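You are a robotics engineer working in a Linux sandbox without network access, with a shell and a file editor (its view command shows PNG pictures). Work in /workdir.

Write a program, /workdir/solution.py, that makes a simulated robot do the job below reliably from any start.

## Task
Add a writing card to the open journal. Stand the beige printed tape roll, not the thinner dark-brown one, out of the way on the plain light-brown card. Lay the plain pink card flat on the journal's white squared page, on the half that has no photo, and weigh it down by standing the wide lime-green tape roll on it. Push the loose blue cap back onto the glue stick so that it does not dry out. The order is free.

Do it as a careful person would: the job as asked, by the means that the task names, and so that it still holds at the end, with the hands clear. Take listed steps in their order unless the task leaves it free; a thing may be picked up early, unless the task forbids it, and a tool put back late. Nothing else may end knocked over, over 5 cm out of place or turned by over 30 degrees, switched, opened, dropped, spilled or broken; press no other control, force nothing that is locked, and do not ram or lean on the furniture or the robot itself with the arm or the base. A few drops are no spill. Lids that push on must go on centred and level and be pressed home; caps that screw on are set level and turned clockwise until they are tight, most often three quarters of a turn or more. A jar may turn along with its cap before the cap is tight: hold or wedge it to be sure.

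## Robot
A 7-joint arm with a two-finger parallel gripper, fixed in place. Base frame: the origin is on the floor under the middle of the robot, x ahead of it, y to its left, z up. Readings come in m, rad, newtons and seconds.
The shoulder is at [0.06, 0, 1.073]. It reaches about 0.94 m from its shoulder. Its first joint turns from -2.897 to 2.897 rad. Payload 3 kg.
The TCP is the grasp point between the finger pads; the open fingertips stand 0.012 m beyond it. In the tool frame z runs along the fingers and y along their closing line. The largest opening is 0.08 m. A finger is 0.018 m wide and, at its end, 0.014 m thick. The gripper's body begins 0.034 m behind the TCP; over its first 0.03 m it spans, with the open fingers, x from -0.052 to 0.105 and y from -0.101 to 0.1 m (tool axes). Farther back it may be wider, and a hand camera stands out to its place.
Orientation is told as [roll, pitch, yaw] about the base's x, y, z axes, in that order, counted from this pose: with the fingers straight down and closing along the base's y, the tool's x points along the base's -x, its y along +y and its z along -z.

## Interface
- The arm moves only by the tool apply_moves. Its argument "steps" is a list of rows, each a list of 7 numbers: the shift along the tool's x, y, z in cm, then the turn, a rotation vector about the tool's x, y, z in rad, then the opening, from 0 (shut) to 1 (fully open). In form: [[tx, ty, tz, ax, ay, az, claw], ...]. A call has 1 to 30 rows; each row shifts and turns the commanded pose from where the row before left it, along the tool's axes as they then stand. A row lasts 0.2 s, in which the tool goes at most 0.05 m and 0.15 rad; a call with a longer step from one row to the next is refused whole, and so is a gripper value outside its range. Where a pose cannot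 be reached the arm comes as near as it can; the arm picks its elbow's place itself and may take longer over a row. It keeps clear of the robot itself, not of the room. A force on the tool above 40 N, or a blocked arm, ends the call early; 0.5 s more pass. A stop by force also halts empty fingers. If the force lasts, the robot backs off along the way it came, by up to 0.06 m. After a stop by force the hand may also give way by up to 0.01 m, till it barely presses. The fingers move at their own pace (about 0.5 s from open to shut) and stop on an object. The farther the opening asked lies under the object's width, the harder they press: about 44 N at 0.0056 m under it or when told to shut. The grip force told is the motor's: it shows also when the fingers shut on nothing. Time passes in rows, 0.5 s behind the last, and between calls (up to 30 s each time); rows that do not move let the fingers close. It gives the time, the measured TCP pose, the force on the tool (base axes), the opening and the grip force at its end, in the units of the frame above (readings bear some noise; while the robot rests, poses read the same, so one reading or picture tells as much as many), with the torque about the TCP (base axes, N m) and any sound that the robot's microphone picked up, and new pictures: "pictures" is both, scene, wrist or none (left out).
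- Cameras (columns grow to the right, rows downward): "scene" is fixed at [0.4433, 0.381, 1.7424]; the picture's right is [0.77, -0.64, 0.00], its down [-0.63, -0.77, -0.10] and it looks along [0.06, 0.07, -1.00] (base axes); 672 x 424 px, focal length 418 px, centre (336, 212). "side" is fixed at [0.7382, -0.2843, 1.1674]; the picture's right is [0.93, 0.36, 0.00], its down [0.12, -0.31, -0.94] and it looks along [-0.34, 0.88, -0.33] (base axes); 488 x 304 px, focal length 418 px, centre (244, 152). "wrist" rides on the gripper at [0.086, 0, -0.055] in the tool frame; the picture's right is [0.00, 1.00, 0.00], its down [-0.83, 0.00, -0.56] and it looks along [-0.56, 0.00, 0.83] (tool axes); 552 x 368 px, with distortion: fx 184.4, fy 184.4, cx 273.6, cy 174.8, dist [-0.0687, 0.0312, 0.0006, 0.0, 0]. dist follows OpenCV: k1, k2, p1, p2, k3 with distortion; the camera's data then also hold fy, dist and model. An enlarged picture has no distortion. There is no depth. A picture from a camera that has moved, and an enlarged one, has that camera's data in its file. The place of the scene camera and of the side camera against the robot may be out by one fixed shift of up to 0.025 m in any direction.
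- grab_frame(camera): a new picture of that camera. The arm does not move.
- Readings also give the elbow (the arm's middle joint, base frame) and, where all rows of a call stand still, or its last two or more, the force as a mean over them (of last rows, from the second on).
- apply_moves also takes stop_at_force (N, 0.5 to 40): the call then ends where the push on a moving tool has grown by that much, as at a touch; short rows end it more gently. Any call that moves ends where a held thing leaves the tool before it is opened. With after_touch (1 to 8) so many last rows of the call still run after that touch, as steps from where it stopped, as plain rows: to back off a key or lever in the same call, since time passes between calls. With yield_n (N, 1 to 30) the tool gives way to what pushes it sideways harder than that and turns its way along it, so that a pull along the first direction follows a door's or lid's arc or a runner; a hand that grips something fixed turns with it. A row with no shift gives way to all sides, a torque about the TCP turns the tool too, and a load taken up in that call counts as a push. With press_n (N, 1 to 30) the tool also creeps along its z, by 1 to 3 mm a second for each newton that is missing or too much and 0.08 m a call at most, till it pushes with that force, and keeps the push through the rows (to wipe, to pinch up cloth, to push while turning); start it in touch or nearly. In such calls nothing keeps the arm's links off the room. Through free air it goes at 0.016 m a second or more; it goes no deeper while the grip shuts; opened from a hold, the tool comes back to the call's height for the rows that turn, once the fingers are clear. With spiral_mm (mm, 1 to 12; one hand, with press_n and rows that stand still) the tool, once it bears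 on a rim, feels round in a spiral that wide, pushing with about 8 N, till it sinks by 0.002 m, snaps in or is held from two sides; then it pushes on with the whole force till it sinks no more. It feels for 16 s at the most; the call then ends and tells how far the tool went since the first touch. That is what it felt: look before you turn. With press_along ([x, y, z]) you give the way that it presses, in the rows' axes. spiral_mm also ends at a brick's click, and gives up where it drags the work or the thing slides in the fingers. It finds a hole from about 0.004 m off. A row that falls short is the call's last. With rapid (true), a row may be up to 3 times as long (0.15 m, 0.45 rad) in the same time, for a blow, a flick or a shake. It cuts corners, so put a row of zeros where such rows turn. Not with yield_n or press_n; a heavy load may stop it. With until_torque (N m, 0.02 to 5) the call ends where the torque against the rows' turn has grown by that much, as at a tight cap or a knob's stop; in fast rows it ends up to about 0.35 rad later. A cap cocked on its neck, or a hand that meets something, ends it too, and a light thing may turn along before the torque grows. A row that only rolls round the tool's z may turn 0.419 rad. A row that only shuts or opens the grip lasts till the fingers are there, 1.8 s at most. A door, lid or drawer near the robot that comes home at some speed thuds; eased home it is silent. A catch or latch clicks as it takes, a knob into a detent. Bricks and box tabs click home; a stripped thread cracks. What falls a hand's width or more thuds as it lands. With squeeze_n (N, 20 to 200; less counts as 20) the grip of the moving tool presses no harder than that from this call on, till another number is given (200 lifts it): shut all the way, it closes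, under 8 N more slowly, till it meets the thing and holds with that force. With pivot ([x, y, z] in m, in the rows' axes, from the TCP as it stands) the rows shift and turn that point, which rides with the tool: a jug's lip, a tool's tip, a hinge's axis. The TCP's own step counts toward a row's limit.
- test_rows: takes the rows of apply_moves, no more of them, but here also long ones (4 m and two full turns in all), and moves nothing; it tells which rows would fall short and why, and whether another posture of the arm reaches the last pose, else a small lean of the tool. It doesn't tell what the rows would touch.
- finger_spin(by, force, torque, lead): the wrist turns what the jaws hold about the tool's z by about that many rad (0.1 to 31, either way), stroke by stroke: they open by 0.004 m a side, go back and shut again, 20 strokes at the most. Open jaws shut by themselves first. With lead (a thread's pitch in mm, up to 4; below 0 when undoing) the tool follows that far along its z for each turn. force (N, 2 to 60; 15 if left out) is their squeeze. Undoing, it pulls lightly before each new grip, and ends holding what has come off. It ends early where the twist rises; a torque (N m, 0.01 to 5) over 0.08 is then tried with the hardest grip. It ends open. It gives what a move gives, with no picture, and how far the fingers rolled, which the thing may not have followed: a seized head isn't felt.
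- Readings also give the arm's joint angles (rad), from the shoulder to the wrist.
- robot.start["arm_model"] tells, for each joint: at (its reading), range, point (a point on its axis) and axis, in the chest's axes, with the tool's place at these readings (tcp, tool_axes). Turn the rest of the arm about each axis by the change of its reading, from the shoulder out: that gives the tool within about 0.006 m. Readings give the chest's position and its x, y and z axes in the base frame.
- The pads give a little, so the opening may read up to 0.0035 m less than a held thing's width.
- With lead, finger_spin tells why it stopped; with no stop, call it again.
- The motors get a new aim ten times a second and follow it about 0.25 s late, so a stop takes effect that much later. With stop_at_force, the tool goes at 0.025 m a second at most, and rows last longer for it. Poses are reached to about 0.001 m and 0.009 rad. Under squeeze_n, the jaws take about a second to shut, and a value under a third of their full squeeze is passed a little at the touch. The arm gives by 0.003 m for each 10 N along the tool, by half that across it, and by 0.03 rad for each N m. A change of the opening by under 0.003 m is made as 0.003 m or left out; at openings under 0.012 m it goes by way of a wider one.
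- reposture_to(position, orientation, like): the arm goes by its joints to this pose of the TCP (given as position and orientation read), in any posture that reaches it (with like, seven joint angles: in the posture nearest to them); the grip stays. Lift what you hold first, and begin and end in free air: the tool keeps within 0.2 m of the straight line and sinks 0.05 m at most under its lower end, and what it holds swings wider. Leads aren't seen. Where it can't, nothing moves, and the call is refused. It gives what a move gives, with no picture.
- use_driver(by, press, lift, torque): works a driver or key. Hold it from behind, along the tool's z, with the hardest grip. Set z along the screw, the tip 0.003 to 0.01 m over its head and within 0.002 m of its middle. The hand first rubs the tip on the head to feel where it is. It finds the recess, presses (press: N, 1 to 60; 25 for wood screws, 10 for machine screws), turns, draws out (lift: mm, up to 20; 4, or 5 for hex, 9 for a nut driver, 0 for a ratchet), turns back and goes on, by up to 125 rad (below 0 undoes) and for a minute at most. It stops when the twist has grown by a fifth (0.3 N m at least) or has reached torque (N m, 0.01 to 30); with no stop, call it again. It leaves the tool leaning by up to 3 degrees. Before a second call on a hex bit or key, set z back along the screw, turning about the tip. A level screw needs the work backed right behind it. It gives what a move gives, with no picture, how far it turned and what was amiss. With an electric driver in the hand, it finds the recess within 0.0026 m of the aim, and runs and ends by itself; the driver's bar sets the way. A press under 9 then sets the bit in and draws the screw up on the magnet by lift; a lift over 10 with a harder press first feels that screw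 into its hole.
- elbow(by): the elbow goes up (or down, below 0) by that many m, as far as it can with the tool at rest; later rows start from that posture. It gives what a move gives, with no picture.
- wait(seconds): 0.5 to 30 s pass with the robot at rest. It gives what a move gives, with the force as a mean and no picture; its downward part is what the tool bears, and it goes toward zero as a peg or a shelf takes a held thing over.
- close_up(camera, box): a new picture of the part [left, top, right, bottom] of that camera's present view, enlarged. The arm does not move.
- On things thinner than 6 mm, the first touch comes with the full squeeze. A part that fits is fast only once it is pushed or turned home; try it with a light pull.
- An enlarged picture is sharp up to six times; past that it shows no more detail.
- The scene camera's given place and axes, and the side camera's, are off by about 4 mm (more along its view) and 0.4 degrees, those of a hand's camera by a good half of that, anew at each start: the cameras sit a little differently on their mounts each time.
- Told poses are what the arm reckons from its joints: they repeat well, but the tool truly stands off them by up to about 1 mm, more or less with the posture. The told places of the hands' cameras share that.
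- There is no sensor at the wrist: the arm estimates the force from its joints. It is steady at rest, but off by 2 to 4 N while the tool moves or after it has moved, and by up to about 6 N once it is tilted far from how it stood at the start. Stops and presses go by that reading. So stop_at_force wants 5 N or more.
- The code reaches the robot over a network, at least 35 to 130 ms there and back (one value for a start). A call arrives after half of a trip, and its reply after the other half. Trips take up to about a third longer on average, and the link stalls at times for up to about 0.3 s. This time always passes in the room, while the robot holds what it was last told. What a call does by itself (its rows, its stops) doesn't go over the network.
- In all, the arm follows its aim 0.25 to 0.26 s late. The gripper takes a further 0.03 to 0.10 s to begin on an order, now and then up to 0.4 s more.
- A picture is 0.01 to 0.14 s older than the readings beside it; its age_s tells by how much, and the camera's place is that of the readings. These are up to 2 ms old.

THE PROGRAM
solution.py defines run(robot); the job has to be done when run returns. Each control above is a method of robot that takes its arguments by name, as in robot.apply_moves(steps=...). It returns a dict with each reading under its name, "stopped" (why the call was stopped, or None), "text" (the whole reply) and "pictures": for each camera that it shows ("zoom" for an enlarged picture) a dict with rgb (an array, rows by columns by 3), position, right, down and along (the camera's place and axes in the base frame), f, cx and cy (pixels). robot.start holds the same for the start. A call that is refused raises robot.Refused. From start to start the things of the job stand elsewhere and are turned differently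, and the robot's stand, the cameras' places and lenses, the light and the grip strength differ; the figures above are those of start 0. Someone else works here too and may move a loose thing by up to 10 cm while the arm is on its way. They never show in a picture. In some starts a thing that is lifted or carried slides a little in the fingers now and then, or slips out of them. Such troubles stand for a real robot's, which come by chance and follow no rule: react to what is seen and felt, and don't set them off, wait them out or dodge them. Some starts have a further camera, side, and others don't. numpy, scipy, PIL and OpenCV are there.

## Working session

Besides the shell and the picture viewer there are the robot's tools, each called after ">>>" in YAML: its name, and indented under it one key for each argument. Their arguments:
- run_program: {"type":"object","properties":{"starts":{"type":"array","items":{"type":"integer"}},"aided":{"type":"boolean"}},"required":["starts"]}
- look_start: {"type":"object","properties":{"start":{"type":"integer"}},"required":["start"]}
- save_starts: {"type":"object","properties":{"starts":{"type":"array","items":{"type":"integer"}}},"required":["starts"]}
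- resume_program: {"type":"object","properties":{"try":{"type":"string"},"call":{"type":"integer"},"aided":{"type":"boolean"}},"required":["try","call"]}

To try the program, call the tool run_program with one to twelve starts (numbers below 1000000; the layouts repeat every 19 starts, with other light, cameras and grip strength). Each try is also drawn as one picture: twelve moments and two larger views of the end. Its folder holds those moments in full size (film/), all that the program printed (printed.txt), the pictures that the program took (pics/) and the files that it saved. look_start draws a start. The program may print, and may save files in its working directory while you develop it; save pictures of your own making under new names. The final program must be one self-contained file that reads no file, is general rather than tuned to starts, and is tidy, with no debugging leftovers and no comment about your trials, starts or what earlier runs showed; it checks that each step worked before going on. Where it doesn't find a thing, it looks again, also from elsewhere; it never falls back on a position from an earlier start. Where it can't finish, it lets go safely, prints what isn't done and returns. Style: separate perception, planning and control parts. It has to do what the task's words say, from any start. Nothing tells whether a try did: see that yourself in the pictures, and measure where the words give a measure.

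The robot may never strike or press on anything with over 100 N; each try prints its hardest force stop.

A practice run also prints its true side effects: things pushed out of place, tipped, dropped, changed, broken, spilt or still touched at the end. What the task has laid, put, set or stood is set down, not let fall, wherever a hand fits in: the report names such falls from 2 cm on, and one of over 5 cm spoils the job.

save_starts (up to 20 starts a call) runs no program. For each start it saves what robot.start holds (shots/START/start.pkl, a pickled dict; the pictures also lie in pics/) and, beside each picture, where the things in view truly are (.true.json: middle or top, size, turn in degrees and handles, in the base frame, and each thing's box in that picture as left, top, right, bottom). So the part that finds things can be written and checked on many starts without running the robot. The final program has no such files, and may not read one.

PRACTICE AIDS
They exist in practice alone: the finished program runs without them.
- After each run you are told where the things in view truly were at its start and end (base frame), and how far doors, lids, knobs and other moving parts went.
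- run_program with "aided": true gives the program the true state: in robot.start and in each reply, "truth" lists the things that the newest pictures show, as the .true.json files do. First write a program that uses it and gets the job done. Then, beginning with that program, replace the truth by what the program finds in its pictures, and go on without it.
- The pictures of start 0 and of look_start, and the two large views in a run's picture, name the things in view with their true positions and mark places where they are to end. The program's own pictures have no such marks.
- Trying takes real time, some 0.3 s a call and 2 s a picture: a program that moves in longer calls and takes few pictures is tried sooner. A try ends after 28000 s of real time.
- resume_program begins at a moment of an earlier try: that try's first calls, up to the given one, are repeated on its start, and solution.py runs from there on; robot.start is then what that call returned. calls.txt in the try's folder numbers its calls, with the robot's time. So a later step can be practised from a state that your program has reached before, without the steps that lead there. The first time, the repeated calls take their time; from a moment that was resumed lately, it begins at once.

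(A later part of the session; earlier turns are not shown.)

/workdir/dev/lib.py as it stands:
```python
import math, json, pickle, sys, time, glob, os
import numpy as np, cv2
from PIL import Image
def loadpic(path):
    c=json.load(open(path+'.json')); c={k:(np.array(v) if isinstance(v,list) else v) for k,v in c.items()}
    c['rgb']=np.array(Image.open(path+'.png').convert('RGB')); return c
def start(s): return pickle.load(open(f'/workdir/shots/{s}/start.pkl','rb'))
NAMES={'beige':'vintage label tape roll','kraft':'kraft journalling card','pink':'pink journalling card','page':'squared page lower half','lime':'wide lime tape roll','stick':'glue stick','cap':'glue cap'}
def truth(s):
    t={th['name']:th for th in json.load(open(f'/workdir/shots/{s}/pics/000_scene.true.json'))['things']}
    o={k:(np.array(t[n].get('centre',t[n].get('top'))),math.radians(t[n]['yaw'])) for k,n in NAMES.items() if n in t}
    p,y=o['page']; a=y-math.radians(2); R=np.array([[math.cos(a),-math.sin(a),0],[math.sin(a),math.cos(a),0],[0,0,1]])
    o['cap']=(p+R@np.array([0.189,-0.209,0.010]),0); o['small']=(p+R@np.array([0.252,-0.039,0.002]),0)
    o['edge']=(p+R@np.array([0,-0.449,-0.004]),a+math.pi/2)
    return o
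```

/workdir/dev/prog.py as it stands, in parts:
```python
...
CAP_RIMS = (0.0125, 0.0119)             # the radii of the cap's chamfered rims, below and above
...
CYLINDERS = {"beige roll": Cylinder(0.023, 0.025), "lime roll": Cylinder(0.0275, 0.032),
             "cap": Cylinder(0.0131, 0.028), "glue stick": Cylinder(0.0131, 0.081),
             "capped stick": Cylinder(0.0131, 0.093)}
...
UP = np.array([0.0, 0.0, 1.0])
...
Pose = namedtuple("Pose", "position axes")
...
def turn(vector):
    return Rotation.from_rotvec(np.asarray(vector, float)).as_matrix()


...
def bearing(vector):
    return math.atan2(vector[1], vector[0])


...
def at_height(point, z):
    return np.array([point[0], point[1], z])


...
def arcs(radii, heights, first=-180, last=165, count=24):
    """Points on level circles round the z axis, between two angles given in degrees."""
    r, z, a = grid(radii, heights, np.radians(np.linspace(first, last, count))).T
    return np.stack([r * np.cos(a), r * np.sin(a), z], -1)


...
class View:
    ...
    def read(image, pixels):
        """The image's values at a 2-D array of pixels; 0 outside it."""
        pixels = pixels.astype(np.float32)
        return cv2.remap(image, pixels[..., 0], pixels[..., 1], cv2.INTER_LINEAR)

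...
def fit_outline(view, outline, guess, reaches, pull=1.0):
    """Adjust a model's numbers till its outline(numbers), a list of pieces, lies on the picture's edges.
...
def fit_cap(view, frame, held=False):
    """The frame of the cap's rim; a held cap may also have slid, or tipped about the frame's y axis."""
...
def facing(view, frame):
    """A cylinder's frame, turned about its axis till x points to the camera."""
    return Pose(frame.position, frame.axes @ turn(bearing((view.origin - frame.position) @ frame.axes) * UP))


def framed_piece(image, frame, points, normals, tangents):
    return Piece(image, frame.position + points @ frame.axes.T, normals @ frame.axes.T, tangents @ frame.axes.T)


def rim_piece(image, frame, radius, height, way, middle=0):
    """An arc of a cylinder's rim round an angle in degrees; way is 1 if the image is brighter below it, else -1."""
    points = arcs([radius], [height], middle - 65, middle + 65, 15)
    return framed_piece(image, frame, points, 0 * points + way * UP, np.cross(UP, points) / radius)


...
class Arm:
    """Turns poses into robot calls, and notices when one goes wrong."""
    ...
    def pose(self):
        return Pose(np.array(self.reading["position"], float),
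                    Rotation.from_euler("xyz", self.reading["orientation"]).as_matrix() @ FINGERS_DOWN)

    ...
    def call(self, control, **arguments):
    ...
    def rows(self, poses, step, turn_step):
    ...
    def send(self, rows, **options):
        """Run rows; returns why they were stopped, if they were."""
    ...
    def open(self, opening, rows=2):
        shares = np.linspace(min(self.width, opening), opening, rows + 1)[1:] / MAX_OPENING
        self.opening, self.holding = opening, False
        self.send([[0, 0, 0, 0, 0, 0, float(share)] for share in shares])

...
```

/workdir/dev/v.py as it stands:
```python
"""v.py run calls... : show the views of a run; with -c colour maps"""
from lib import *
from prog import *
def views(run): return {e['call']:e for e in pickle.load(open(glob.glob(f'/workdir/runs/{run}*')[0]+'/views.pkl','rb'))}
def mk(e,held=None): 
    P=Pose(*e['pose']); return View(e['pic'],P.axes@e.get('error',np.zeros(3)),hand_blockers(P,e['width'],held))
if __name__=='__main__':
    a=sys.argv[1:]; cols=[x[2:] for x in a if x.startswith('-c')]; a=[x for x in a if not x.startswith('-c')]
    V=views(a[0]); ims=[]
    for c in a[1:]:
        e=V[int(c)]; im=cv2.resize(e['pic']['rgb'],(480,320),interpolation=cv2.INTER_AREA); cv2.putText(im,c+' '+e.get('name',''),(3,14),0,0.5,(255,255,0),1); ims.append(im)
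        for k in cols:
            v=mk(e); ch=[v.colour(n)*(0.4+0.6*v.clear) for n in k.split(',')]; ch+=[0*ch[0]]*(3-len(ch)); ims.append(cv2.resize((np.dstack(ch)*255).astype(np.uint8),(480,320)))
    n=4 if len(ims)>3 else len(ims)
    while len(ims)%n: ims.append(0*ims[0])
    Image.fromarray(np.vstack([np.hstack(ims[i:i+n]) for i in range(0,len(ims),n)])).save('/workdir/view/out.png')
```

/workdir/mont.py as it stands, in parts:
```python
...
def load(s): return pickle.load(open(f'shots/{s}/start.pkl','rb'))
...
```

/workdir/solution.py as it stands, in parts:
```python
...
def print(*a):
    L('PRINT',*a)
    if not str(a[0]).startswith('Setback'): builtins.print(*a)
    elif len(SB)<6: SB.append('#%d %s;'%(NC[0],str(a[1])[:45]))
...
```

```bash
cd /workdir && cat > dev/y4.py <<'E'

def run(robot):
    arm=Arm(robot); PK='pink journalling card'; arm.opening=0.0
    def st():
        T={x['name']:x for x in arm.call('grab_frame',camera='wrist')['truth']}
        return T.get(PK,{}).get('centre',[0,0,0])[2],T.get('squared page',{}).get('now'),T['wide lime tape roll']['foot_top_z'][0]
    P=arm.pose; z0=0.7795; out=[]
    print(st(),P.position)
    for depth in (0.5,1,1.5,2,2.5,3,3.5,4,5,6):
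        res=[]
        for k in range(4):
            arm.send(arm.rows([Pose(at_height(P.position,z0-depth/1000),P.axes)],0.001,0.05)); F=arm.reading['contact_force'][2]; z=arm.pose.position[2]
            arm.send(arm.rows([Pose(at_height(P.position,z0+0.002),P.axes)],0.002,0.05)); s=st()
            res.append((round(F),round((z-z0)*1000,1),'ok' if s[0]>0.7545 else 'UNDER'))
        print(depth,res,s)
E
(cat dev/prog.py; cat dev/y4.py) > solution.py
```

```text
(no output)
```

>>> resume_program:
  try: "027_start216"
  call: 145
  aided: true

```text
start 216: the program ran to its end; ended at 302 s after 121 calls; force stops 0; side effects: tape lime is still touched; picture: runs/028_start216/film.png
truly, at the start (base frame, m): vintage label tape roll middle [0.667, -0.455, 0.767], turned -166.0 degrees; kraft journalling card middle [0.362, -0.337, 0.75], turned -72.0 degrees; pink journalling card middle [0.342, -0.545, 0.75], turned -39.0 degrees; squared page lower half top [0.649, -0.471, 0.754], turned -88.0 degrees; wide lime tape roll middle [0.681, -0.209, 0.766], turned 67.0 degrees; glue stick middle [0.243, -0.613, 0.79], turned -158.0 degrees
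truly, at the end (base frame, m): vintage label tape roll middle [0.363, -0.337, 0.763], turned -178.0 degrees; kraft journalling card middle [0.362, -0.337, 0.75], turned -72.0 degrees; pink journalling card middle [0.65, -0.467, 0.754], turned -90.0 degrees; squared page lower half top [0.649, -0.471, 0.755], turned -88.0 degrees; wide lime tape roll middle [0.648, -0.466, 0.772], turned 51.0 degrees; glue stick middle [0.243, -0.613, 0.79], turned -158.0 degrees; squared page middle [0.705, -0.472, 0.755], turned to 179.2 degrees (shut 0.0, open 180.0); journal front cover middle [0.705, -0.47, 0.752], turned to 180.0 degrees (shut 0.0, open 180.0); bead page marker middle [0.592, -0.521, 0.755], turned to 0.4 degrees (shut -100.0, open 100.0); bead page marker middle [0.593, -0.538, 0.755], turned to 0.4 degrees (shut -100.0, open 100.0); bedroom photo middle [0.751, -0.467, 0.755], turned -90.0 degrees; checked page middle [0.709, -0.568, 0.757], turned to -0.1 degrees (shut 0.0, open 180.0); tea-stained page middle [0.709, -0.57, 0.756], turned to -0.0 degrees (shut 0.0, open 180.0); blue page middle [0.709, -0.572, 0.755], turned to -0.0 degrees (shut 0.0, open 180.0); journal middle [0.709, -0.574, 0.752], turned -88.0 degrees; lake photo middle [0.75, -0.569, 0.757], turned -91.0 degrees
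truly, parts that move: bead page marker turns from -100 (shut) to 100 (open) degrees: 0.4 at the start, 0.4 to 0.4 on the way, 0.4 at the end; checked page turns from 0 (shut) to 180 (open) degrees: -0 at the start, -0.1 to -0 on the way, -0.1 at the end; tea-stained page turns from 0 (shut) to 180 (open) degrees: -0 at the start, -0 to -0 on the way, -0 at the end; blue page turns from 0 (shut) to 180 (open) degrees: -0 at the start, -0 to -0 on the way, -0 at the end; squared page turns from 0 (shut) to 180 (open) degrees: 180 at the start, 179.1 to 180.2 on the way, 179.2 at the end; journal front cover turns from 0 (shut) to 180 (open) degrees: 180 at the start, 180 to 180 on the way, 180 at the end; wallet flap turns from 179 (shut) to 0 (open) degrees: -0 at the start, -0 to -0 on the way, -0 at the end; bead page marker turns from -100 (shut) to 100 (open) degrees: 0.4 at the start, 0.3 to 0.4 on the way, 0.3 at the end
(0.755, 180.0, 0.759) [ 0.6485 -0.4677  0.784 ]
0.5 [(3, np.float64(0.0), 'ok'), (2, np.float64(0.2), 'ok'), (0, np.float64(0.7), 'ok'), (1, np.float64(0.0), 'ok')] (0.755, 180.0, 0.756)
1 [(2, np.float64(0.0), 'ok'), (1, np.float64(0.0), 'ok'), (1, np.float64(-0.1), 'ok'), (1, np.float64(-0.1), 'ok')] (0.755, 180.0, 0.756)
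1.5 [(4, np.float64(-0.2), 'ok'), (3, np.float64(0.0), 'ok'), (3, np.float64(-0.3), 'ok'), (3, np.float64(-0.2), 'ok')] (0.755, 180.0, 0.756)
2 [(3, np.float64(-0.4), 'ok'), (2, np.float64(-0.4), 'ok'), (2, np.float64(-0.1), 'ok'), (2, np.float64(-0.4), 'ok')] (0.755, 180.0, 0.756)
2.5 [(4, np.float64(-0.5), 'ok'), (4, np.float64(-0.3), 'ok'), (4, np.float64(-0.6), 'ok'), (3, np.float64(-0.4), 'ok')] (0.755, 180.0, 0.755)
3 [(5, np.float64(-0.4), 'ok'), (6, np.float64(-0.2), 'ok'), (7, np.float64(-0.3), 'ok'), (9, np.float64(-0.5), 'ok')] (0.755, 180.0, 0.755)
3.5 [(9, np.float64(-0.4), 'ok'), (11, np.float64(-0.4), 'ok'), (12, np.float64(-0.6), 'ok'), (13, np.float64(-0.6), 'ok')] (0.755, 180.1, 0.755)
4 [(15, np.float64(-0.6), 'ok'), (15, np.float64(-0.6), 'UNDER'), (15, np.float64(-0.7), 'UNDER'), (18, np.float64(-0.9), 'UNDER')] (0.754, 180.1, 0.755)
5 [(19, np.float64(-0.9), 'UNDER'), (21, np.float64(-1.0), 'UNDER'), (23, np.float64(-1.0), 'UNDER'), (24, np.float64(-1.3), 'UNDER')] (0.754, 180.1, 0.755)
6 [(23, np.float64(-1.6), 'UNDER'), (19, np.float64(-3.8), 'UNDER'), (15, np.float64(-3.9), 'UNDER'), (10, np.float64(-3.6), 'UNDER')] (0.754, 179.2, 0.755)
```

```bash
cd /workdir; sed -n '/^take cap/,/#215 /p' runs/027_start210/log.txt | cut -c1-158 | grep -v "SEE glue" | head -90
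```

```text
take cap
  #154 apply 1  t 228.3 [0.6616, 0.4908, 0.9006] F [0.4, -3.2, -2.7] w 0.055 
  #155 apply 3  t 229.5 [0.6612, 0.4905, 0.8138] F [-0.1, -1.8, -2.4] w 0.055 
  #156 SEE cap [0.6607 0.4898 0.7507] -141.8 score 0.71 err [ 0.7 -0.2]
  #157 apply 11 {'stop_at_force': 6} t 232.5 [0.6603, 0.4897, 0.7703] F [-0.1, -2.2, -2.3] w 0.055 
  #158 SEE cap [0.661  0.4905 0.7507] -141.8 score 0.71 err [1.  0.5]
  #159 apply 1 {'stop_at_force': 6} t 233.5 [0.6613, 0.4902, 0.7707] F [0.0, -2.5, -2.3] w 0.055 
  #160 apply 3 {'squeeze_n': 40} t 234.9 [0.6612, 0.4903, 0.7707] F [0.1, -2.6, -2.4] w 0.0262 
carry cap
   TRUE glue cap [0.66, 0.49, 0.884] 0.0 0
  #161 apply 9  t 237.3 [0.6609, 0.4908, 0.8906] F [0.1, -1.8, -1.8] w 0.0262 
   TRUE glue cap [0.759, 0.387, 0.885] -10.0 0
  #162 apply 5  t 238.9 [0.7599, 0.3871, 0.8915] F [-0.5, -3.7, -0.4] w 0.0262 
centre_cap
   TRUE glue cap [0.758, 0.386, 0.857] -11.0 1
  #163 apply 3  t 240.0 [0.7592, 0.3861, 0.8636] F [0.0, -3.6, 0.0] w 0.0262 
  held cap [-3.1734 -0.0069  3.2703] tilt -2.3 share 0.66 ('err', array([-2.0734, -1.717 ,  3.8586]), 1)
   TRUE glue cap [0.76, 0.388, 0.856] -11.0 0
  #166 apply 1  t 241.2 [0.7608, 0.3889, 0.8626] F [-0.6, -2.7, -0.8] w 0.0262 
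  held cap [-4.5619  0.181   4.6625] tilt -2.4 share 0.61 ('err', array([-3.7867, -1.4281,  5.2506]), 0)
   TRUE glue cap [0.762, 0.39, 0.857] -11.0 1
  #169 apply 1  t 242.3 [0.7633, 0.3903, 0.8635] F [0.0, -2.9, -1.5] w 0.0262 
  held cap [-2.1145 -0.2856  1.9231] tilt -1.6 share 0.66 ('err', array([-0.764 , -1.167 ,  2.4173]), 1)
   TRUE glue cap [0.759, 0.388, 0.857] -10.0 0
  #172 apply 1  t 243.5 [0.7604, 0.3882, 0.8633] F [0.2, -1.5, -2.1] w 0.0262 
  held cap [-4.0478 -0.1427  4.1991] tilt -2.0 share 0.62 ('err', array([-2.5085, -2.1231,  4.4903]), 0)
   TRUE glue cap [0.762, 0.388, 0.856] -11.0 0
  #175 apply 1  t 244.6 [0.7627, 0.3888, 0.863] F [-0.6, -2.0, -2.0] w 0.0262 
  held cap [-3.9459  0.0626  4.0377] tilt -2.0 share 0.62 ('err', array([-3.2086, -1.2886,  5.0293]), 0)
  -> [0.762  0.3894 0.8317]
   TRUE glue cap [0.761, 0.389, 0.845] -11.0 0
  #178 apply 23 {'stop_at_force': 6} t 247.8 [0.7622, 0.3892, 0.8516] F [0.5, -1.5, -1.1] w 0.0262 stopped in row 12: the force on the tool changed by as much
  #179 apply 23 {'stop_at_force': 6} t 249.6 [0.7622, 0.3892, 0.8516] F [0.7, -1.9, -1.7] w 0.0262 stopped in row 6: the force on the tool changed by as much 
   TRUE glue cap [0.761, 0.389, 0.86] -11.0 0
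  #180 apply 4  t 251.0 [0.7621, 0.3891, 0.8664] F [0.0, -1.2, -2.9] w 0.0262 
centre_cap
   TRUE glue cap [0.759, 0.386, 0.857] -11.0 0
  #181 apply 1  t 251.8 [0.7594, 0.3865, 0.8638] F [0.0, -1.0, -2.1] w 0.0262 
  held cap [-4.2284 -0.1164  4.2686] tilt -1.8 share 0.64 ('err', array([-2.6251, -1.8574,  5.0619]), 0)
   TRUE glue cap [0.762, 0.388, 0.857] -11.0 0
  #184 apply 1  t 252.9 [0.7627, 0.3886, 0.8629] F [-1.0, -1.5, -2.1] w 0.0262 
  held cap [-3.7743  0.1912  3.7866] tilt -1.5 share 0.62 ('err', array([-3.0158, -1.2351,  3.6818]), 0)
  -> [0.7618 0.3892 0.8319]
   TRUE glue cap [0.761, 0.389, 0.845] -10.0 1
  #187 apply 23 {'stop_at_force': 6} t 256.2 [0.7624, 0.3895, 0.8517] F [-0.3, -2.8, -1.4] w 0.0262 stopped in row 12: the force on the tool changed by as muc
  #188 apply 23 {'stop_at_force': 6} t 257.8 [0.7624, 0.3895, 0.8516] F [-0.5, -3.2, -0.3] w 0.0262 stopped in row 5: the force on the tool changed by as much
   TRUE glue cap [0.761, 0.389, 0.86] -10.0 1
  #189 apply 4  t 259.2 [0.7616, 0.3892, 0.866] F [-0.1, -3.2, -1.1] w 0.0262 
centre_cap
   TRUE glue cap [0.759, 0.386, 0.857] -11.0 1
  #190 apply 1  t 260.1 [0.7598, 0.3865, 0.8634] F [0.2, -2.0, -2.5] w 0.0262 
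  held cap [-2.6562 -0.0532  3.4732] tilt -1.6 share 0.69 ('err', array([-1.8337, -1.0163,  3.868 ]), 1)
   TRUE glue cap [0.761, 0.388, 0.858] -11.0 1
  #193 apply 1  t 261.3 [0.7617, 0.3885, 0.8644] F [0.2, -2.9, -2.0] w 0.0262 
  held cap [-3.5215  0.2822  3.187 ] tilt -0.8 share 0.65 ('err', array([-2.6907, -1.0514,  4.5856]), 1)
  -> [0.762  0.3886 0.8325]
   TRUE glue cap [0.761, 0.389, 0.845] -11.0 1
  #196 apply 24 {'stop_at_force': 6} t 264.4 [0.7618, 0.3892, 0.8514] F [-0.7, -2.1, -1.2] w 0.0262 stopped in row 11: the force on the tool changed by as muc
  #197 apply 22 {'stop_at_force': 6} t 266.1 [0.7622, 0.3893, 0.8514] F [-0.8, -2.3, -1.2] w 0.0262 stopped in row 5: the force on the tool changed by as much
   TRUE glue cap [0.761, 0.389, 0.859] -11.0 1
  #198 apply 4  t 267.5 [0.7619, 0.3894, 0.8661] F [-0.2, -3.2, -2.3] w 0.0262 
centre_cap
   TRUE glue cap [0.759, 0.386, 0.857] -11.0 1
  #199 apply 1  t 268.3 [0.7595, 0.3864, 0.864] F [0.4, -2.6, -1.0] w 0.0262 
  held cap [-3.5905 -0.0016  3.4578] tilt -0.9 share 0.62 ('err', array([-2.824 , -1.4388,  4.4562]), 1)
   TRUE glue cap [0.761, 0.388, 0.857] -10.0 1
  #202 apply 1  t 269.5 [0.7619, 0.3887, 0.864] F [-0.3, -2.3, -1.2] w 0.0262 
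  held cap [-4.3104  0.7357  3.6986] tilt -0.8 share 0.61 ('err', array([-3.4065, -1.8395,  4.6972]), 1)
  -> [0.763  0.3888 0.832 ]
   TRUE glue cap [0.761, 0.389, 0.845] -11.0 2
  #205 apply 24 {'stop_at_force': 6} t 273.0 [0.7625, 0.3897, 0.8513] F [0.6, -2.7, -1.4] w 0.0262 stopped in row 13: the force on the tool changed by as much
  #206 apply 23 {'stop_at_force': 6} t 274.9 [0.7626, 0.3899, 0.8511] F [0.7, -2.6, -1.8] w 0.0262 stopped in row 6: the force on the tool changed by as much 
   TRUE glue cap [0.761, 0.389, 0.86] -11.0 3
  #207 apply 4  t 276.2 [0.7624, 0.3895, 0.8662] F [0.7, -2.2, -3.6] w 0.0262 
PRINT Setback: the cap catches on the stick's tip
recover
set_down cap
carry cap
   TRUE glue cap [0.761, 0.388, 0.874] -11.0 3
  #208 apply 1  t 277.2 [0.7623, 0.3888, 0.8805] F [1.7, -2.2, -2.7] w 0.0262 
   TRUE glue cap [0.495, 0.464, 0.763] -14.0 90
  #209 apply 5  t 279.2 [0.6613, 0.4911, 0.8804] F [1.1, -2.9, -1.7] w 0.0 stopped in row 5: the held thing left the tool; the commanded pose is now the measu
PRINT Setback: it slipped out of the fingers
   TRUE glue cap [0.493, 0.467, 0.763] -12.0 90
  #210 apply 2  t 280.5 [0.6614, 0.4909, 0.8805] F [0.9, -3.1, -1.5] w 0.04 
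  #211 apply 2  t 281.5 [0.661, 0.4908, 0.904] F [1.3, -2.6, -2.1] w 0.04 
cap_stick
locate glue stick
  #212 apply 4  t 282.9 [0.7392, 0.3773, 0.9011] F [0.9, -0.9, -1.7] w 0.04 
locate cap
```

```bash
cd /workdir/dev && python3 o.py 027_start210:164:held 027_start210:167:held 027_start209:$(grep -B1 -m1 "held cap" ../runs/027_start209/log.txt | head -1 | sed 's/ *#\([0-9]*\).*/\1/' | awk '{print $1+1}'):held 027_start211:$(grep -B1 -m1 "held cap" ../runs/027_start211/log.txt | head -1 | sed 's/ *#\([0-9]*\).*/\1/' | awk '{print $1+1}'):held; cd ..; grep -h "held cap" runs/02[67]*/log.txt | awk '{print $0}' | grep -o "share [0-9.]*" | sort | uniq -c | tr '\n' ' '
```

```text
0.6040194034576416
0.5838258862495422
0.7551631927490234
0.8797225952148438
      1 share 0.35       1 share 0.39       1 share 0.40       2 share 0.41       1 share 0.43       2 share 0.61       4 share 0.62       2 share 0.64       1 share 0.65       2 share 0.66       1 share 0.69       1 share 0.71       1 share 0.75       1 share 0.77       1 share 0.78       1 share 0.80       1 share 0.81       1 share 0.82       1 share 0.83       2 share 0.84       1 share 0.87       4 share 0.88       6 share 0.89       2 share 0.90       2 share 0.91       1 share 0.93       2 share 0.95 
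```

View /workdir/view/out.png

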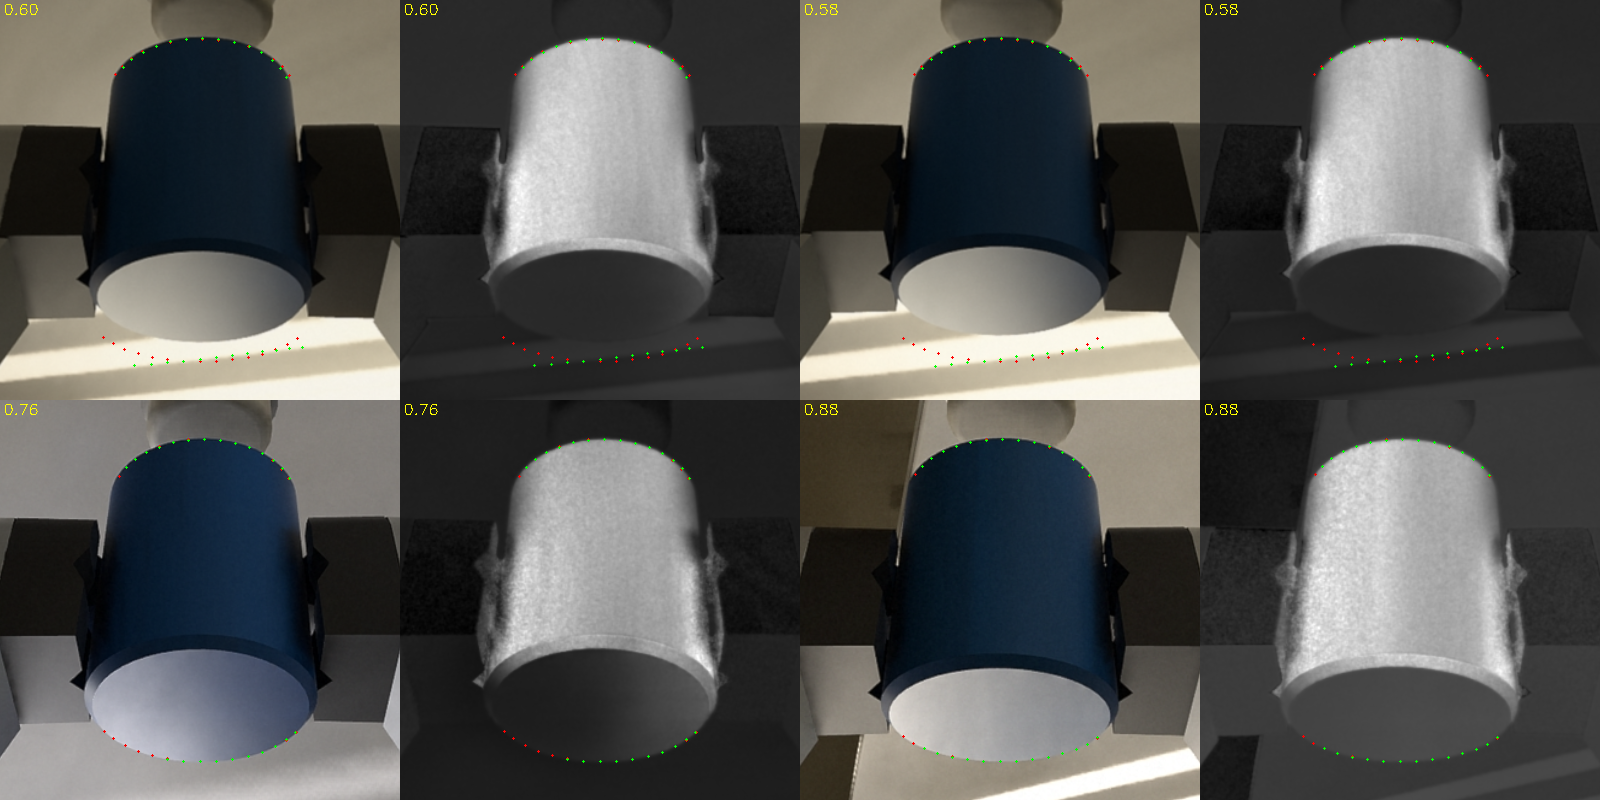

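```bash
cd /workdir/dev && cat v.py | head -20; cat > t30.py <<'E'
import prog,glob,re,pickle,os
from v import *
E_=[]
if not os.path.exists('held.pkl'):
    for run in sorted(os.path.basename(p) for p in glob.glob('../runs/02[1267]*')):
        log=open(f'../runs/{run}/log.txt').read().split('\n'); V=views(run); last=0; n=0
        for i,l in enumerate(log):
            m=re.match(r'  #(\d+) apply',l)
            if m: last=int(m.group(1))
            if 'held cap' in l and (n<2 or run.endswith('210')) and last+1 in V: E_.append((run,last+1,V[last+1])); n+=1
    pickle.dump(E_,open('held.pkl','wb'))
E_=pickle.load(open('held.pkl','rb'))
def fit2(view,frame,rtop=0.0119,free=False,span=115):
    blue,cap=-(view.red+view.yellow),CYLINDERS['cap']
    def moved(n): return Pose(frame.position+frame.axes@n[:3],frame.axes@turn([0,n[3],0]))
    ring=arcs([1.0],[0],-span,span,25)
    def outline(n):
        front=facing(view,moved(n))
        return [rim_piece(blue,front,CAP_RIMS[0],0,-1),framed_piece(view.light,front,(rtop+n[4])*ring+cap.height*UP,ring,np.cross(UP,ring))]
    n,sh=prog.fit_outline(view,outline,np.zeros(5),(0.005,0.003,0.0015,0.001),np.array([700,1,300,30,1 if free else 1e6]))
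    return n,sh
if __name__=='__main__':
  for run,c,e in E_:
    v=mk(e); P=Pose(*e['pose']); fr=Pose(P.position-0.02*UP,turn((bearing(P.axes[:,1])-math.pi/2)*UP))
    f,sh=fit_cap(v,fr,True); o=(f.position-fr.position)@fr.axes*1000
    n,s2=fit2(v,fr); n3,s3=fit2(v,fr,free=True); t=e['truth'].get('glue cap')
    print(run[-3:],c,'old %5.1f %4.1f %5.1f s%.2f'%(*o,sh),'| new %5.1f %4.1f %5.1f t%4.1f s%.2f'%(*n[:3]*1000,math.degrees(n[3]),s2),'| free %5.1f %5.1f t%4.1f r%.2f'%(n3[0]*1000,n3[2]*1000,math.degrees(n3[3]),n3[4]*1000),'| true z %.1f t%d'%((t['centre'][2]-0.014-fr.position[2])*1000,t['tilt']))
E
python3 t30.py
```

```text
"""v.py run calls... : show the views of a run; with -c colour maps"""
from lib import *
from prog import *
def views(run): return {e['call']:e for e in pickle.load(open(glob.glob(f'/workdir/runs/{run}*')[0]+'/views.pkl','rb'))}
def mk(e,held=None): 
    P=Pose(*e['pose']); return View(e['pic'],P.axes@e.get('error',np.zeros(3)),hand_blockers(P,e['width'],held))
if __name__=='__main__':
    a=sys.argv[1:]; cols=[x[2:] for x in a if x.startswith('-c')]; a=[x for x in a if not x.startswith('-c')]
    V=views(a[0]); ims=[]
    for c in a[1:]:
        e=V[int(c)]; im=cv2.resize(e['pic']['rgb'],(480,320),interpolation=cv2.INTER_AREA); cv2.putText(im,c+' '+e.get('name',''),(3,14),0,0.5,(255,255,0),1); ims.append(im)
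        for k in cols:
            v=mk(e); ch=[v.colour(n)*(0.4+0.6*v.clear) for n in k.split(',')]; ch+=[0*ch[0]]*(3-len(ch)); ims.append(cv2.resize((np.dstack(ch)*255).astype(np.uint8),(480,320)))
    n=4 if len(ims)>3 else len(ims)
    while len(ims)%n: ims.append(0*ims[0])
    Image.fromarray(np.vstack([np.hstack(ims[i:i+n]) for i in range(0,len(ims),n)])).save('/workdir/view/out.png')
rt7 173 old   3.6 -0.3  -0.6 s0.64 | new   3.3 -0.5  -0.0 t-1.4 s0.55 | free   3.4  -0.1 t-1.6 r-0.15 | true z -1.1 t0
rt7 176 old   3.5 -0.7  -0.7 s0.66 | new   2.5 -0.8   0.7 t-1.4 s0.54 | free   2.5   0.6 t-1.5 r-0.07 | true z -1.0 t0
rt9 221 old   1.4 -0.6   1.8 s0.86 | new   1.2 -0.6   2.1 t-0.7 s0.57 | free   1.2   2.0 t-0.7 r-0.06 | true z -0.4 t0
rt9 224 old   1.4 -0.5   0.8 s0.85 | new   1.2 -0.5   1.1 t-0.9 s0.57 | free   1.1   1.1 t-0.9 r0.02 | true z -1.4 t0
100 170 old   3.3  0.5  -3.2 s0.92 | new   1.2  0.6  -0.6 t-1.7 s0.60 | free   1.2  -0.6 t-1.8 r-0.05 | true z 0.2 t0
100 173 old   3.3  0.4  -3.2 s0.93 | new   1.0  0.6  -0.3 t-2.4 s0.59 | free   1.0  -0.3 t-2.6 r-0.10 | true z -0.2 t0
103 215 old  -0.3  2.0  -1.9 s0.88 | new  -0.6  2.0  -1.5 t 0.4 s0.60 | free  -0.7  -1.5 t 0.4 r0.01 | true z 0.4 t0
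103 218 old  -0.0  1.5  -1.5 s0.88 | new  -0.4  1.5  -1.2 t 0.3 s0.63 | free  -0.4  -1.2 t 0.3 r-0.03 | true z 0.3 t0
107 164 old   1.2 -0.4  -3.2 s0.83 | new  -0.1 -0.3  -1.6 t-0.5 s0.55 | free  -0.1  -1.6 t-0.5 r-0.02 | true z -1.0 t0
107 167 old   1.8 -0.7  -3.2 s0.87 | new   0.3 -0.6  -1.2 t-0.8 s0.54 | free   0.3  -1.2 t-0.8 r-0.01 | true z -0.5 t0
108 295 old  -1.6 -0.2   0.1 s0.92 | new  -1.6 -0.1  -0.0 t 0.7 s0.57 | free  -1.4  -0.2 t 0.6 r-0.20 | true z -0.2 t0
108 298 old  -1.4 -0.2   0.3 s0.92 | new  -1.5 -0.1   0.2 t 0.7 s0.59 | free  -1.2  -0.0 t 0.5 r-0.25 | true z 0.3 t0
200 170 old  16.7  2.7 -14.1 s0.75 | new  -0.5  2.1   3.6 t-2.1 s0.59 | free  -0.4   3.4 t-1.7 r0.11 | true z -0.4 t0
201 148 old   3.5 -0.6  -0.6 s0.85 | new   1.4 -0.5   1.8 t-2.2 s0.60 | free   1.4   1.7 t-1.8 r0.16 | true z 0.8 t0
201 151 old   3.1 -0.7  -0.4 s0.83 | new   1.1 -0.4   2.0 t-1.9 s0.60 | free   0.9   2.1 t-1.3 r0.39 | true z 1.3 t1
202 176 old  -0.1 -2.7   4.6 s0.84 | new  -2.3 -2.5   7.0 t-2.0 s0.56 | free  -1.3   5.7 t-0.2 r0.21 | true z -0.4 t0
204 167 old   1.4 -1.7   2.2 s0.77 | new   0.7 -1.8   2.9 t-0.7 s0.51 | free   1.2   2.5 t-0.8 r-0.31 | true z -0.5 t0
204 170 old   1.5 -1.6   2.2 s0.78 | new   0.8 -1.7   3.0 t-0.8 s0.53 | free   1.3   2.5 t-0.8 r-0.31 | true z -0.5 t0
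205 155 old  -0.7  1.2  -1.3 s0.83 | new  -2.7  1.3   0.8 t-1.2 s0.60 | free  -0.8  -1.6 t 0.2 r-0.47 | true z 0.1 t0
205 158 old  -0.8  1.5  -1.4 s0.75 | new  -1.1  1.5  -1.4 t 0.8 s0.60 | free  -1.1  -1.4 t 0.5 r-0.20 | true z 0.1 t0
206 151 old  -0.9 -1.6  -0.8 s0.90 | new  -1.2 -1.6  -0.6 t 0.7 s0.60 | free  -1.1  -0.7 t 0.5 r-0.13 | true z -0.7 t0
206 154 old  -0.8 -1.7  -1.0 s0.89 | new  -1.1 -1.7  -0.8 t 0.8 s0.59 | free  -1.0  -0.9 t 0.5 r-0.16 | true z -1.0 t0
207 160 old  -1.4  2.1   0.7 s0.90 | new  -1.7  2.1   1.0 t-0.0 s0.61 | free  -1.4   0.8 t 0.0 r-0.17 | true z -0.1 t0
207 163 old  -1.2  2.1   0.1 s0.83 | new  -1.7  2.1   0.5 t-0.2 s0.61 | free  -1.5   0.3 t-0.0 r-0.11 | true z -1.4 t0
208 158 old  -0.7 -2.7   2.2 s0.80 | new  -1.5 -2.7   3.0 t 0.0 s0.58 | free  -1.5   3.1 t-0.3 r-0.13 | true z -1.2 t0
208 161 old  -0.4 -2.2   2.7 s0.84 | new  -1.4 -2.3   3.7 t-0.5 s0.59 | free  -1.3   3.7 t-0.9 r-0.20 | true z -0.9 t0
203 157 old   2.4  2.6   2.7 s0.82 | new  -1.4  2.4   7.2 t-4.4 s0.55 | free  -0.2   4.7 t 2.9 r3.26 | true z -1.1 t0
203 160 old   2.7  3.1   3.3 s0.78 | new  -1.6  3.1   8.2 t-5.2 s0.53 | free   0.5   5.3 t-0.2 r1.23 | true z 0.1 t1
209 149 old   2.3 -1.7   0.4 s0.76 | new   1.0 -1.6   1.9 t-0.7 s0.60 | free   1.1   1.8 t-0.8 r-0.08 | true z -0.3 t0
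210 164 old  -0.4 -0.7   2.9 s0.60 | new   3.4 -0.8   0.0 t-1.7 s0.62 | free   2.7   0.7 t-2.2 r0.22 | true z -0.6 t1
210 167 old  -1.7 -0.5   4.2 s0.58 | new   3.1 -0.6   0.4 t-1.8 s0.62 | free   2.7   0.8 t-2.1 r0.11 | true z -0.6 t0
210 170 old   0.9 -1.0   1.4 s0.68 | new   3.6 -1.1  -0.5 t-1.6 s0.61 | free   3.1  -0.1 t-2.0 r0.15 | true z -0.5 t1
210 173 old  -1.1 -0.8   3.7 s0.60 | new   3.0 -0.9   0.5 t-1.7 s0.60 | free   2.7   0.8 t-1.9 r0.13 | true z -0.3 t0
210 176 old  -1.1 -0.6   3.6 s0.60 | new   3.1 -0.7   0.4 t-1.7 s0.60 | free   2.7   0.8 t-2.0 r0.14 | true z -1.0 t0
210 182 old  -1.2 -0.8   3.7 s0.55 | new   3.2 -0.9   0.2 t-1.2 s0.62 | free   2.6   0.8 t-1.6 r0.22 | true z -0.8 t0
210 185 old  -0.7 -0.5   3.3 s0.60 | new   3.0 -0.6   0.4 t-1.4 s0.62 | free   2.7   0.7 t-1.7 r0.07 | true z 0.1 t0
210 191 old  -0.1 -0.8   3.2 s0.59 | new   3.5 -0.7   0.5 t-0.8 s0.64 | free   2.7   1.3 t-1.2 r0.38 | true z -0.4 t1
210 194 old  -0.5 -0.4   2.7 s0.60 | new   2.6 -0.5   0.4 t-1.2 s0.61 | free   2.1   0.9 t-1.5 r0.20 | true z -1.4 t1
210 200 old  -0.5 -0.7   3.0 s0.62 | new   2.9 -0.7   0.4 t-0.8 s0.63 | free   1.9   1.2 t-1.3 r0.42 | true z -1.0 t1
210 203 old  -0.7  0.0   2.9 s0.61 | new   2.4  0.0   0.3 t-0.9 s0.61 | free   2.0   0.8 t-1.2 r0.14 | true z -1.0 t1
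210 253 old   2.1  4.6   0.2 s0.61 | new -22.5 -1.8  16.9 t 2.0 s0.25 | free -19.6  12.6 t 9.0 r-3.37 | true z 0.0 t94
210 256 old  -1.6  5.7  -1.6 s0.40 | new -22.2 -1.1  15.7 t 1.8 s0.24 | free -19.2  10.9 t 8.6 r-4.95 | true z -1.6 t94
210 259 old  -1.3  5.3  -0.9 s0.40 | new -15.8 -0.9  12.8 t 3.5 s0.20 | free  -2.2   1.9 t 2.2 r-4.72 | true z -1.1 t94
210 262 old  -0.5  5.1  -0.1 s0.45 | new -11.8 -2.4   8.8 t12.8 s0.42 | free -11.4   8.7 t12.9 r-0.02 | true z -0.9 t94
210 265 old   1.2  5.1  -2.2 s0.39 | new  -8.3 -3.0   7.5 t11.3 s0.36 | free  -8.5   7.5 t11.9 r1.04 | true z -1.3 t94
210 268 old  -0.9  4.9  -1.1 s0.43 | new -27.2 -1.5  18.4 t 0.3 s0.19 | free -25.4  13.3 t12.8 r-1.09 | true z -1.1 t94
211 150 old  -1.6 -1.0   2.8 s0.88 | new  -1.4 -1.0   2.5 t 0.7 s0.58 | free  -0.7   1.7 t 1.1 r-0.44 | true z -0.5 t0
211 153 old  -1.5 -1.0   2.6 s0.88 | new  -1.4 -1.0   2.3 t 0.7 s0.58 | free  -0.7   1.6 t 1.1 r-0.42 | true z -1.0 t0
213 168 old  -1.7  1.7   1.1 s0.86 | new  -0.7  1.6  -0.3 t 1.7 s0.60 | free  -0.9  -0.2 t 2.4 r0.43 | true z 0.0 t0
214 162 old  -2.2  0.5   1.5 s0.90 | new  -1.5  0.5   0.4 t 1.1 s0.60 | free  -1.6   0.5 t 1.2 r0.08 | true z 0.3 t1
215 170 old  -0.1 -0.2   0.8 s0.84 | new  -0.2 -0.2   0.7 t 0.0 s0.59 | free  -0.1   0.7 t-0.1 r-0.13 | true z -1.7 t0
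215 173 old  -0.6 -0.2   0.9 s0.90 | new  -0.5 -0.2   0.6 t 0.3 s0.59 | free  -0.3   0.5 t 0.1 r-0.21 | true z -1.4 t0
216 377 old   2.0  0.2   0.2 s0.89 | new   0.9  0.2   1.4 t-0.8 s0.60 | free   1.0   1.3 t-0.9 r-0.11 | true z 0.4 t0
217 222 old  -3.3 -2.8   3.1 s0.83 | new  -3.2 -2.8   2.9 t 0.4 s0.63 | free  -3.2   3.0 t 0.5 r0.07 | true z 0.7 t0
218 293 old   3.3 -1.9  -5.0 s0.91 | new   0.3 -1.7  -1.0 t-3.1 s0.55 | free   0.4  -1.5 t-1.1 r0.89 | true z -0.3 t0
219 154 old  -2.9  0.7   3.5 s0.79 | new  -1.8  0.8   1.8 t 2.1 s0.57 | free  -1.5   1.5 t 2.2 r-0.16 | true z 0.9 t0
219 157 old  -2.8  0.8   3.3 s0.78 | new  -1.9  0.9   1.9 t 1.9 s0.57 | free  -1.6   1.5 t 1.9 r-0.23 | true z 1.3 t0
```

```bash
cd /workdir/dev && rm held.pkl && sed -i "s/E_.append((run,last+1,V\[last+1\])); n+=1/V[last+1]['error']=V[last+2]['error']; E_.append((run,last+1,V[last+1])); n+=1/; s/(n<2 or run.endswith('210'))/(n<1 or run.endswith('210') and n<3)/; s/v=mk(e); P=Pose(\*e\['pose'\]);/P=Pose(*e['pose']); v=View(e['pic'],P.axes@e['error']);/" t30.py && python3 t30.py
```

```text
rt7 173 old   0.6 -0.5  -0.6 s0.70 | new   0.9 -0.7  -0.9 t-0.5 s0.79 | free   0.8  -0.7 t-0.8 r-0.04 | true z -1.1 t0
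rt9 221 old   1.4 -0.4  -1.1 s0.88 | new   1.2 -0.3  -0.8 t-0.7 s0.77 | free   1.1  -0.6 t-0.9 r-0.04 | true z -0.4 t0
100 170 old   2.4  1.3  -0.2 s0.94 | new   0.2  1.4   2.5 t-1.9 s0.71 | free   4.9  -4.5 t 8.4 r2.29 | true z 0.2 t0
103 215 old  -0.5  1.5  -1.0 s0.97 | new  -0.7  1.4  -0.8 t 0.6 s0.80 | free  -1.0  -0.5 t 0.1 r-0.10 | true z 0.4 t0
107 164 old   1.2 -0.4  -0.8 s0.87 | new  -0.9 -0.3   1.7 t-1.3 s0.67 | free   1.7  -2.4 t 5.0 r1.55 | true z -1.0 t0
108 295 old   1.2  0.5  -1.0 s0.99 | new  -1.1  0.6   1.8 t-2.2 s0.65 | free   3.3  -4.7 t 7.3 r1.96 | true z -0.2 t0
200 170 old   0.7 -0.3  -0.8 s0.74 | new  -0.5 -0.4   0.4 t-1.5 s0.81 | free  -0.5   0.5 t-1.7 r-0.02 | true z -0.4 t0
201 148 old   2.5  0.1   0.2 s0.91 | new   2.5  0.2   0.1 t 0.4 s0.74 | free   2.2   0.5 t-0.2 r-0.11 | true z 0.8 t0
202 176 old   0.5  0.3  -0.7 s0.94 | new  -4.5  0.6   5.4 t-5.9 s0.60 | free   1.1  -2.3 t 5.2 r1.77 | true z -0.4 t0
204 167 old   1.9 -1.4  -1.1 s0.89 | new   2.1 -1.6  -1.3 t 0.2 s0.76 | free   1.6  -0.6 t-0.9 r-0.16 | true z -0.5 t0
205 155 old  -1.2  0.3  -0.0 s0.88 | new  -3.2  0.4   2.0 t-1.1 s0.65 | free   0.0  -3.0 t 6.6 r1.77 | true z 0.1 t0
206 151 old  -0.6  1.0  -0.6 s0.97 | new  -1.7  1.0   0.7 t-0.3 s0.77 | free  -1.4  -0.1 t 2.1 r0.99 | true z -0.7 t0
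207 160 old  -4.7  0.2   4.9 s0.57 | new  -0.3  0.3   0.4 t 0.1 s0.78 | free  -0.4   0.6 t-0.4 r-0.09 | true z -0.1 t0
208 158 old   0.6 -1.7  -1.3 s0.95 | new   0.5 -1.7  -1.2 t 0.7 s0.78 | free   0.0  -0.6 t-0.2 r-0.15 | true z -1.2 t0
203 157 old   1.3  0.9  -1.0 s0.93 | new  -9.0  0.4  10.9 t-11.5 s0.54 | free   3.8  -5.2 t 8.5 r2.23 | true z -1.1 t0
209 149 old   0.8  0.5  -1.0 s0.81 | new   0.1  0.5  -0.3 t 0.1 s0.76 | free  -0.2   0.1 t-0.3 r-0.01 | true z -0.3 t0
210 164 old  -1.9  0.1   2.6 s0.66 | new  -0.4 -0.0   0.9 t-1.7 s0.79 | free  -0.6   1.1 t-2.2 r-0.09 | true z -0.6 t1
210 167 old  -5.3  0.2   5.0 s0.60 | new  -0.3  0.1   0.8 t-1.2 s0.79 | free  -0.6   1.1 t-1.8 r-0.10 | true z -0.6 t0
210 170 old  -2.2 -0.2   2.0 s0.70 | new  -0.2 -0.3   0.3 t-1.6 s0.80 | free  -0.4   0.6 t-2.1 r-0.08 | true z -0.5 t1
211 150 old   1.6 -0.4  -0.2 s0.97 | new   1.6 -0.5  -0.3 t 0.3 s0.83 | free   1.3   0.1 t-0.6 r-0.13 | true z -0.5 t0
213 168 old   0.2 -0.2  -0.5 s0.95 | new  -0.3 -0.4   0.0 t-0.1 s0.77 | free  -0.4   0.2 t-0.3 r-0.03 | true z 0.0 t0
214 162 old   0.0  1.2   0.1 s0.97 | new   0.1  1.1  -0.2 t 0.3 s0.79 | free  -0.4   0.6 t-0.8 r-0.15 | true z 0.3 t1
215 170 old   1.4  0.1  -2.0 s0.93 | new  -0.1  0.2  -0.1 t-1.8 s0.75 | free   0.9  -1.6 t 0.7 r0.52 | true z -1.7 t0
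216 377 old   1.6  0.5  -0.1 s0.97 | new   0.0  0.5   1.7 t-1.4 s0.72 | free   3.8  -4.0 t 8.1 r2.27 | true z 0.4 t0
217 222 old  -0.1  0.6  -0.3 s0.96 | new  -0.1  0.7  -0.5 t 0.3 s0.79 | free  -0.2  -0.2 t-0.1 r-0.07 | true z 0.7 t0
218 293 old   0.3  0.2  -0.7 s0.98 | new  -2.2  0.4   2.6 t-2.6 s0.76 | free   0.7  -1.7 t 3.4 r1.31 | true z -0.3 t0
219 154 old   1.3  1.0   0.3 s0.79 | new   1.2  1.1   0.2 t 0.4 s0.74 | free   0.9   0.7 t-0.4 r-0.14 | true z 0.9 t0
```

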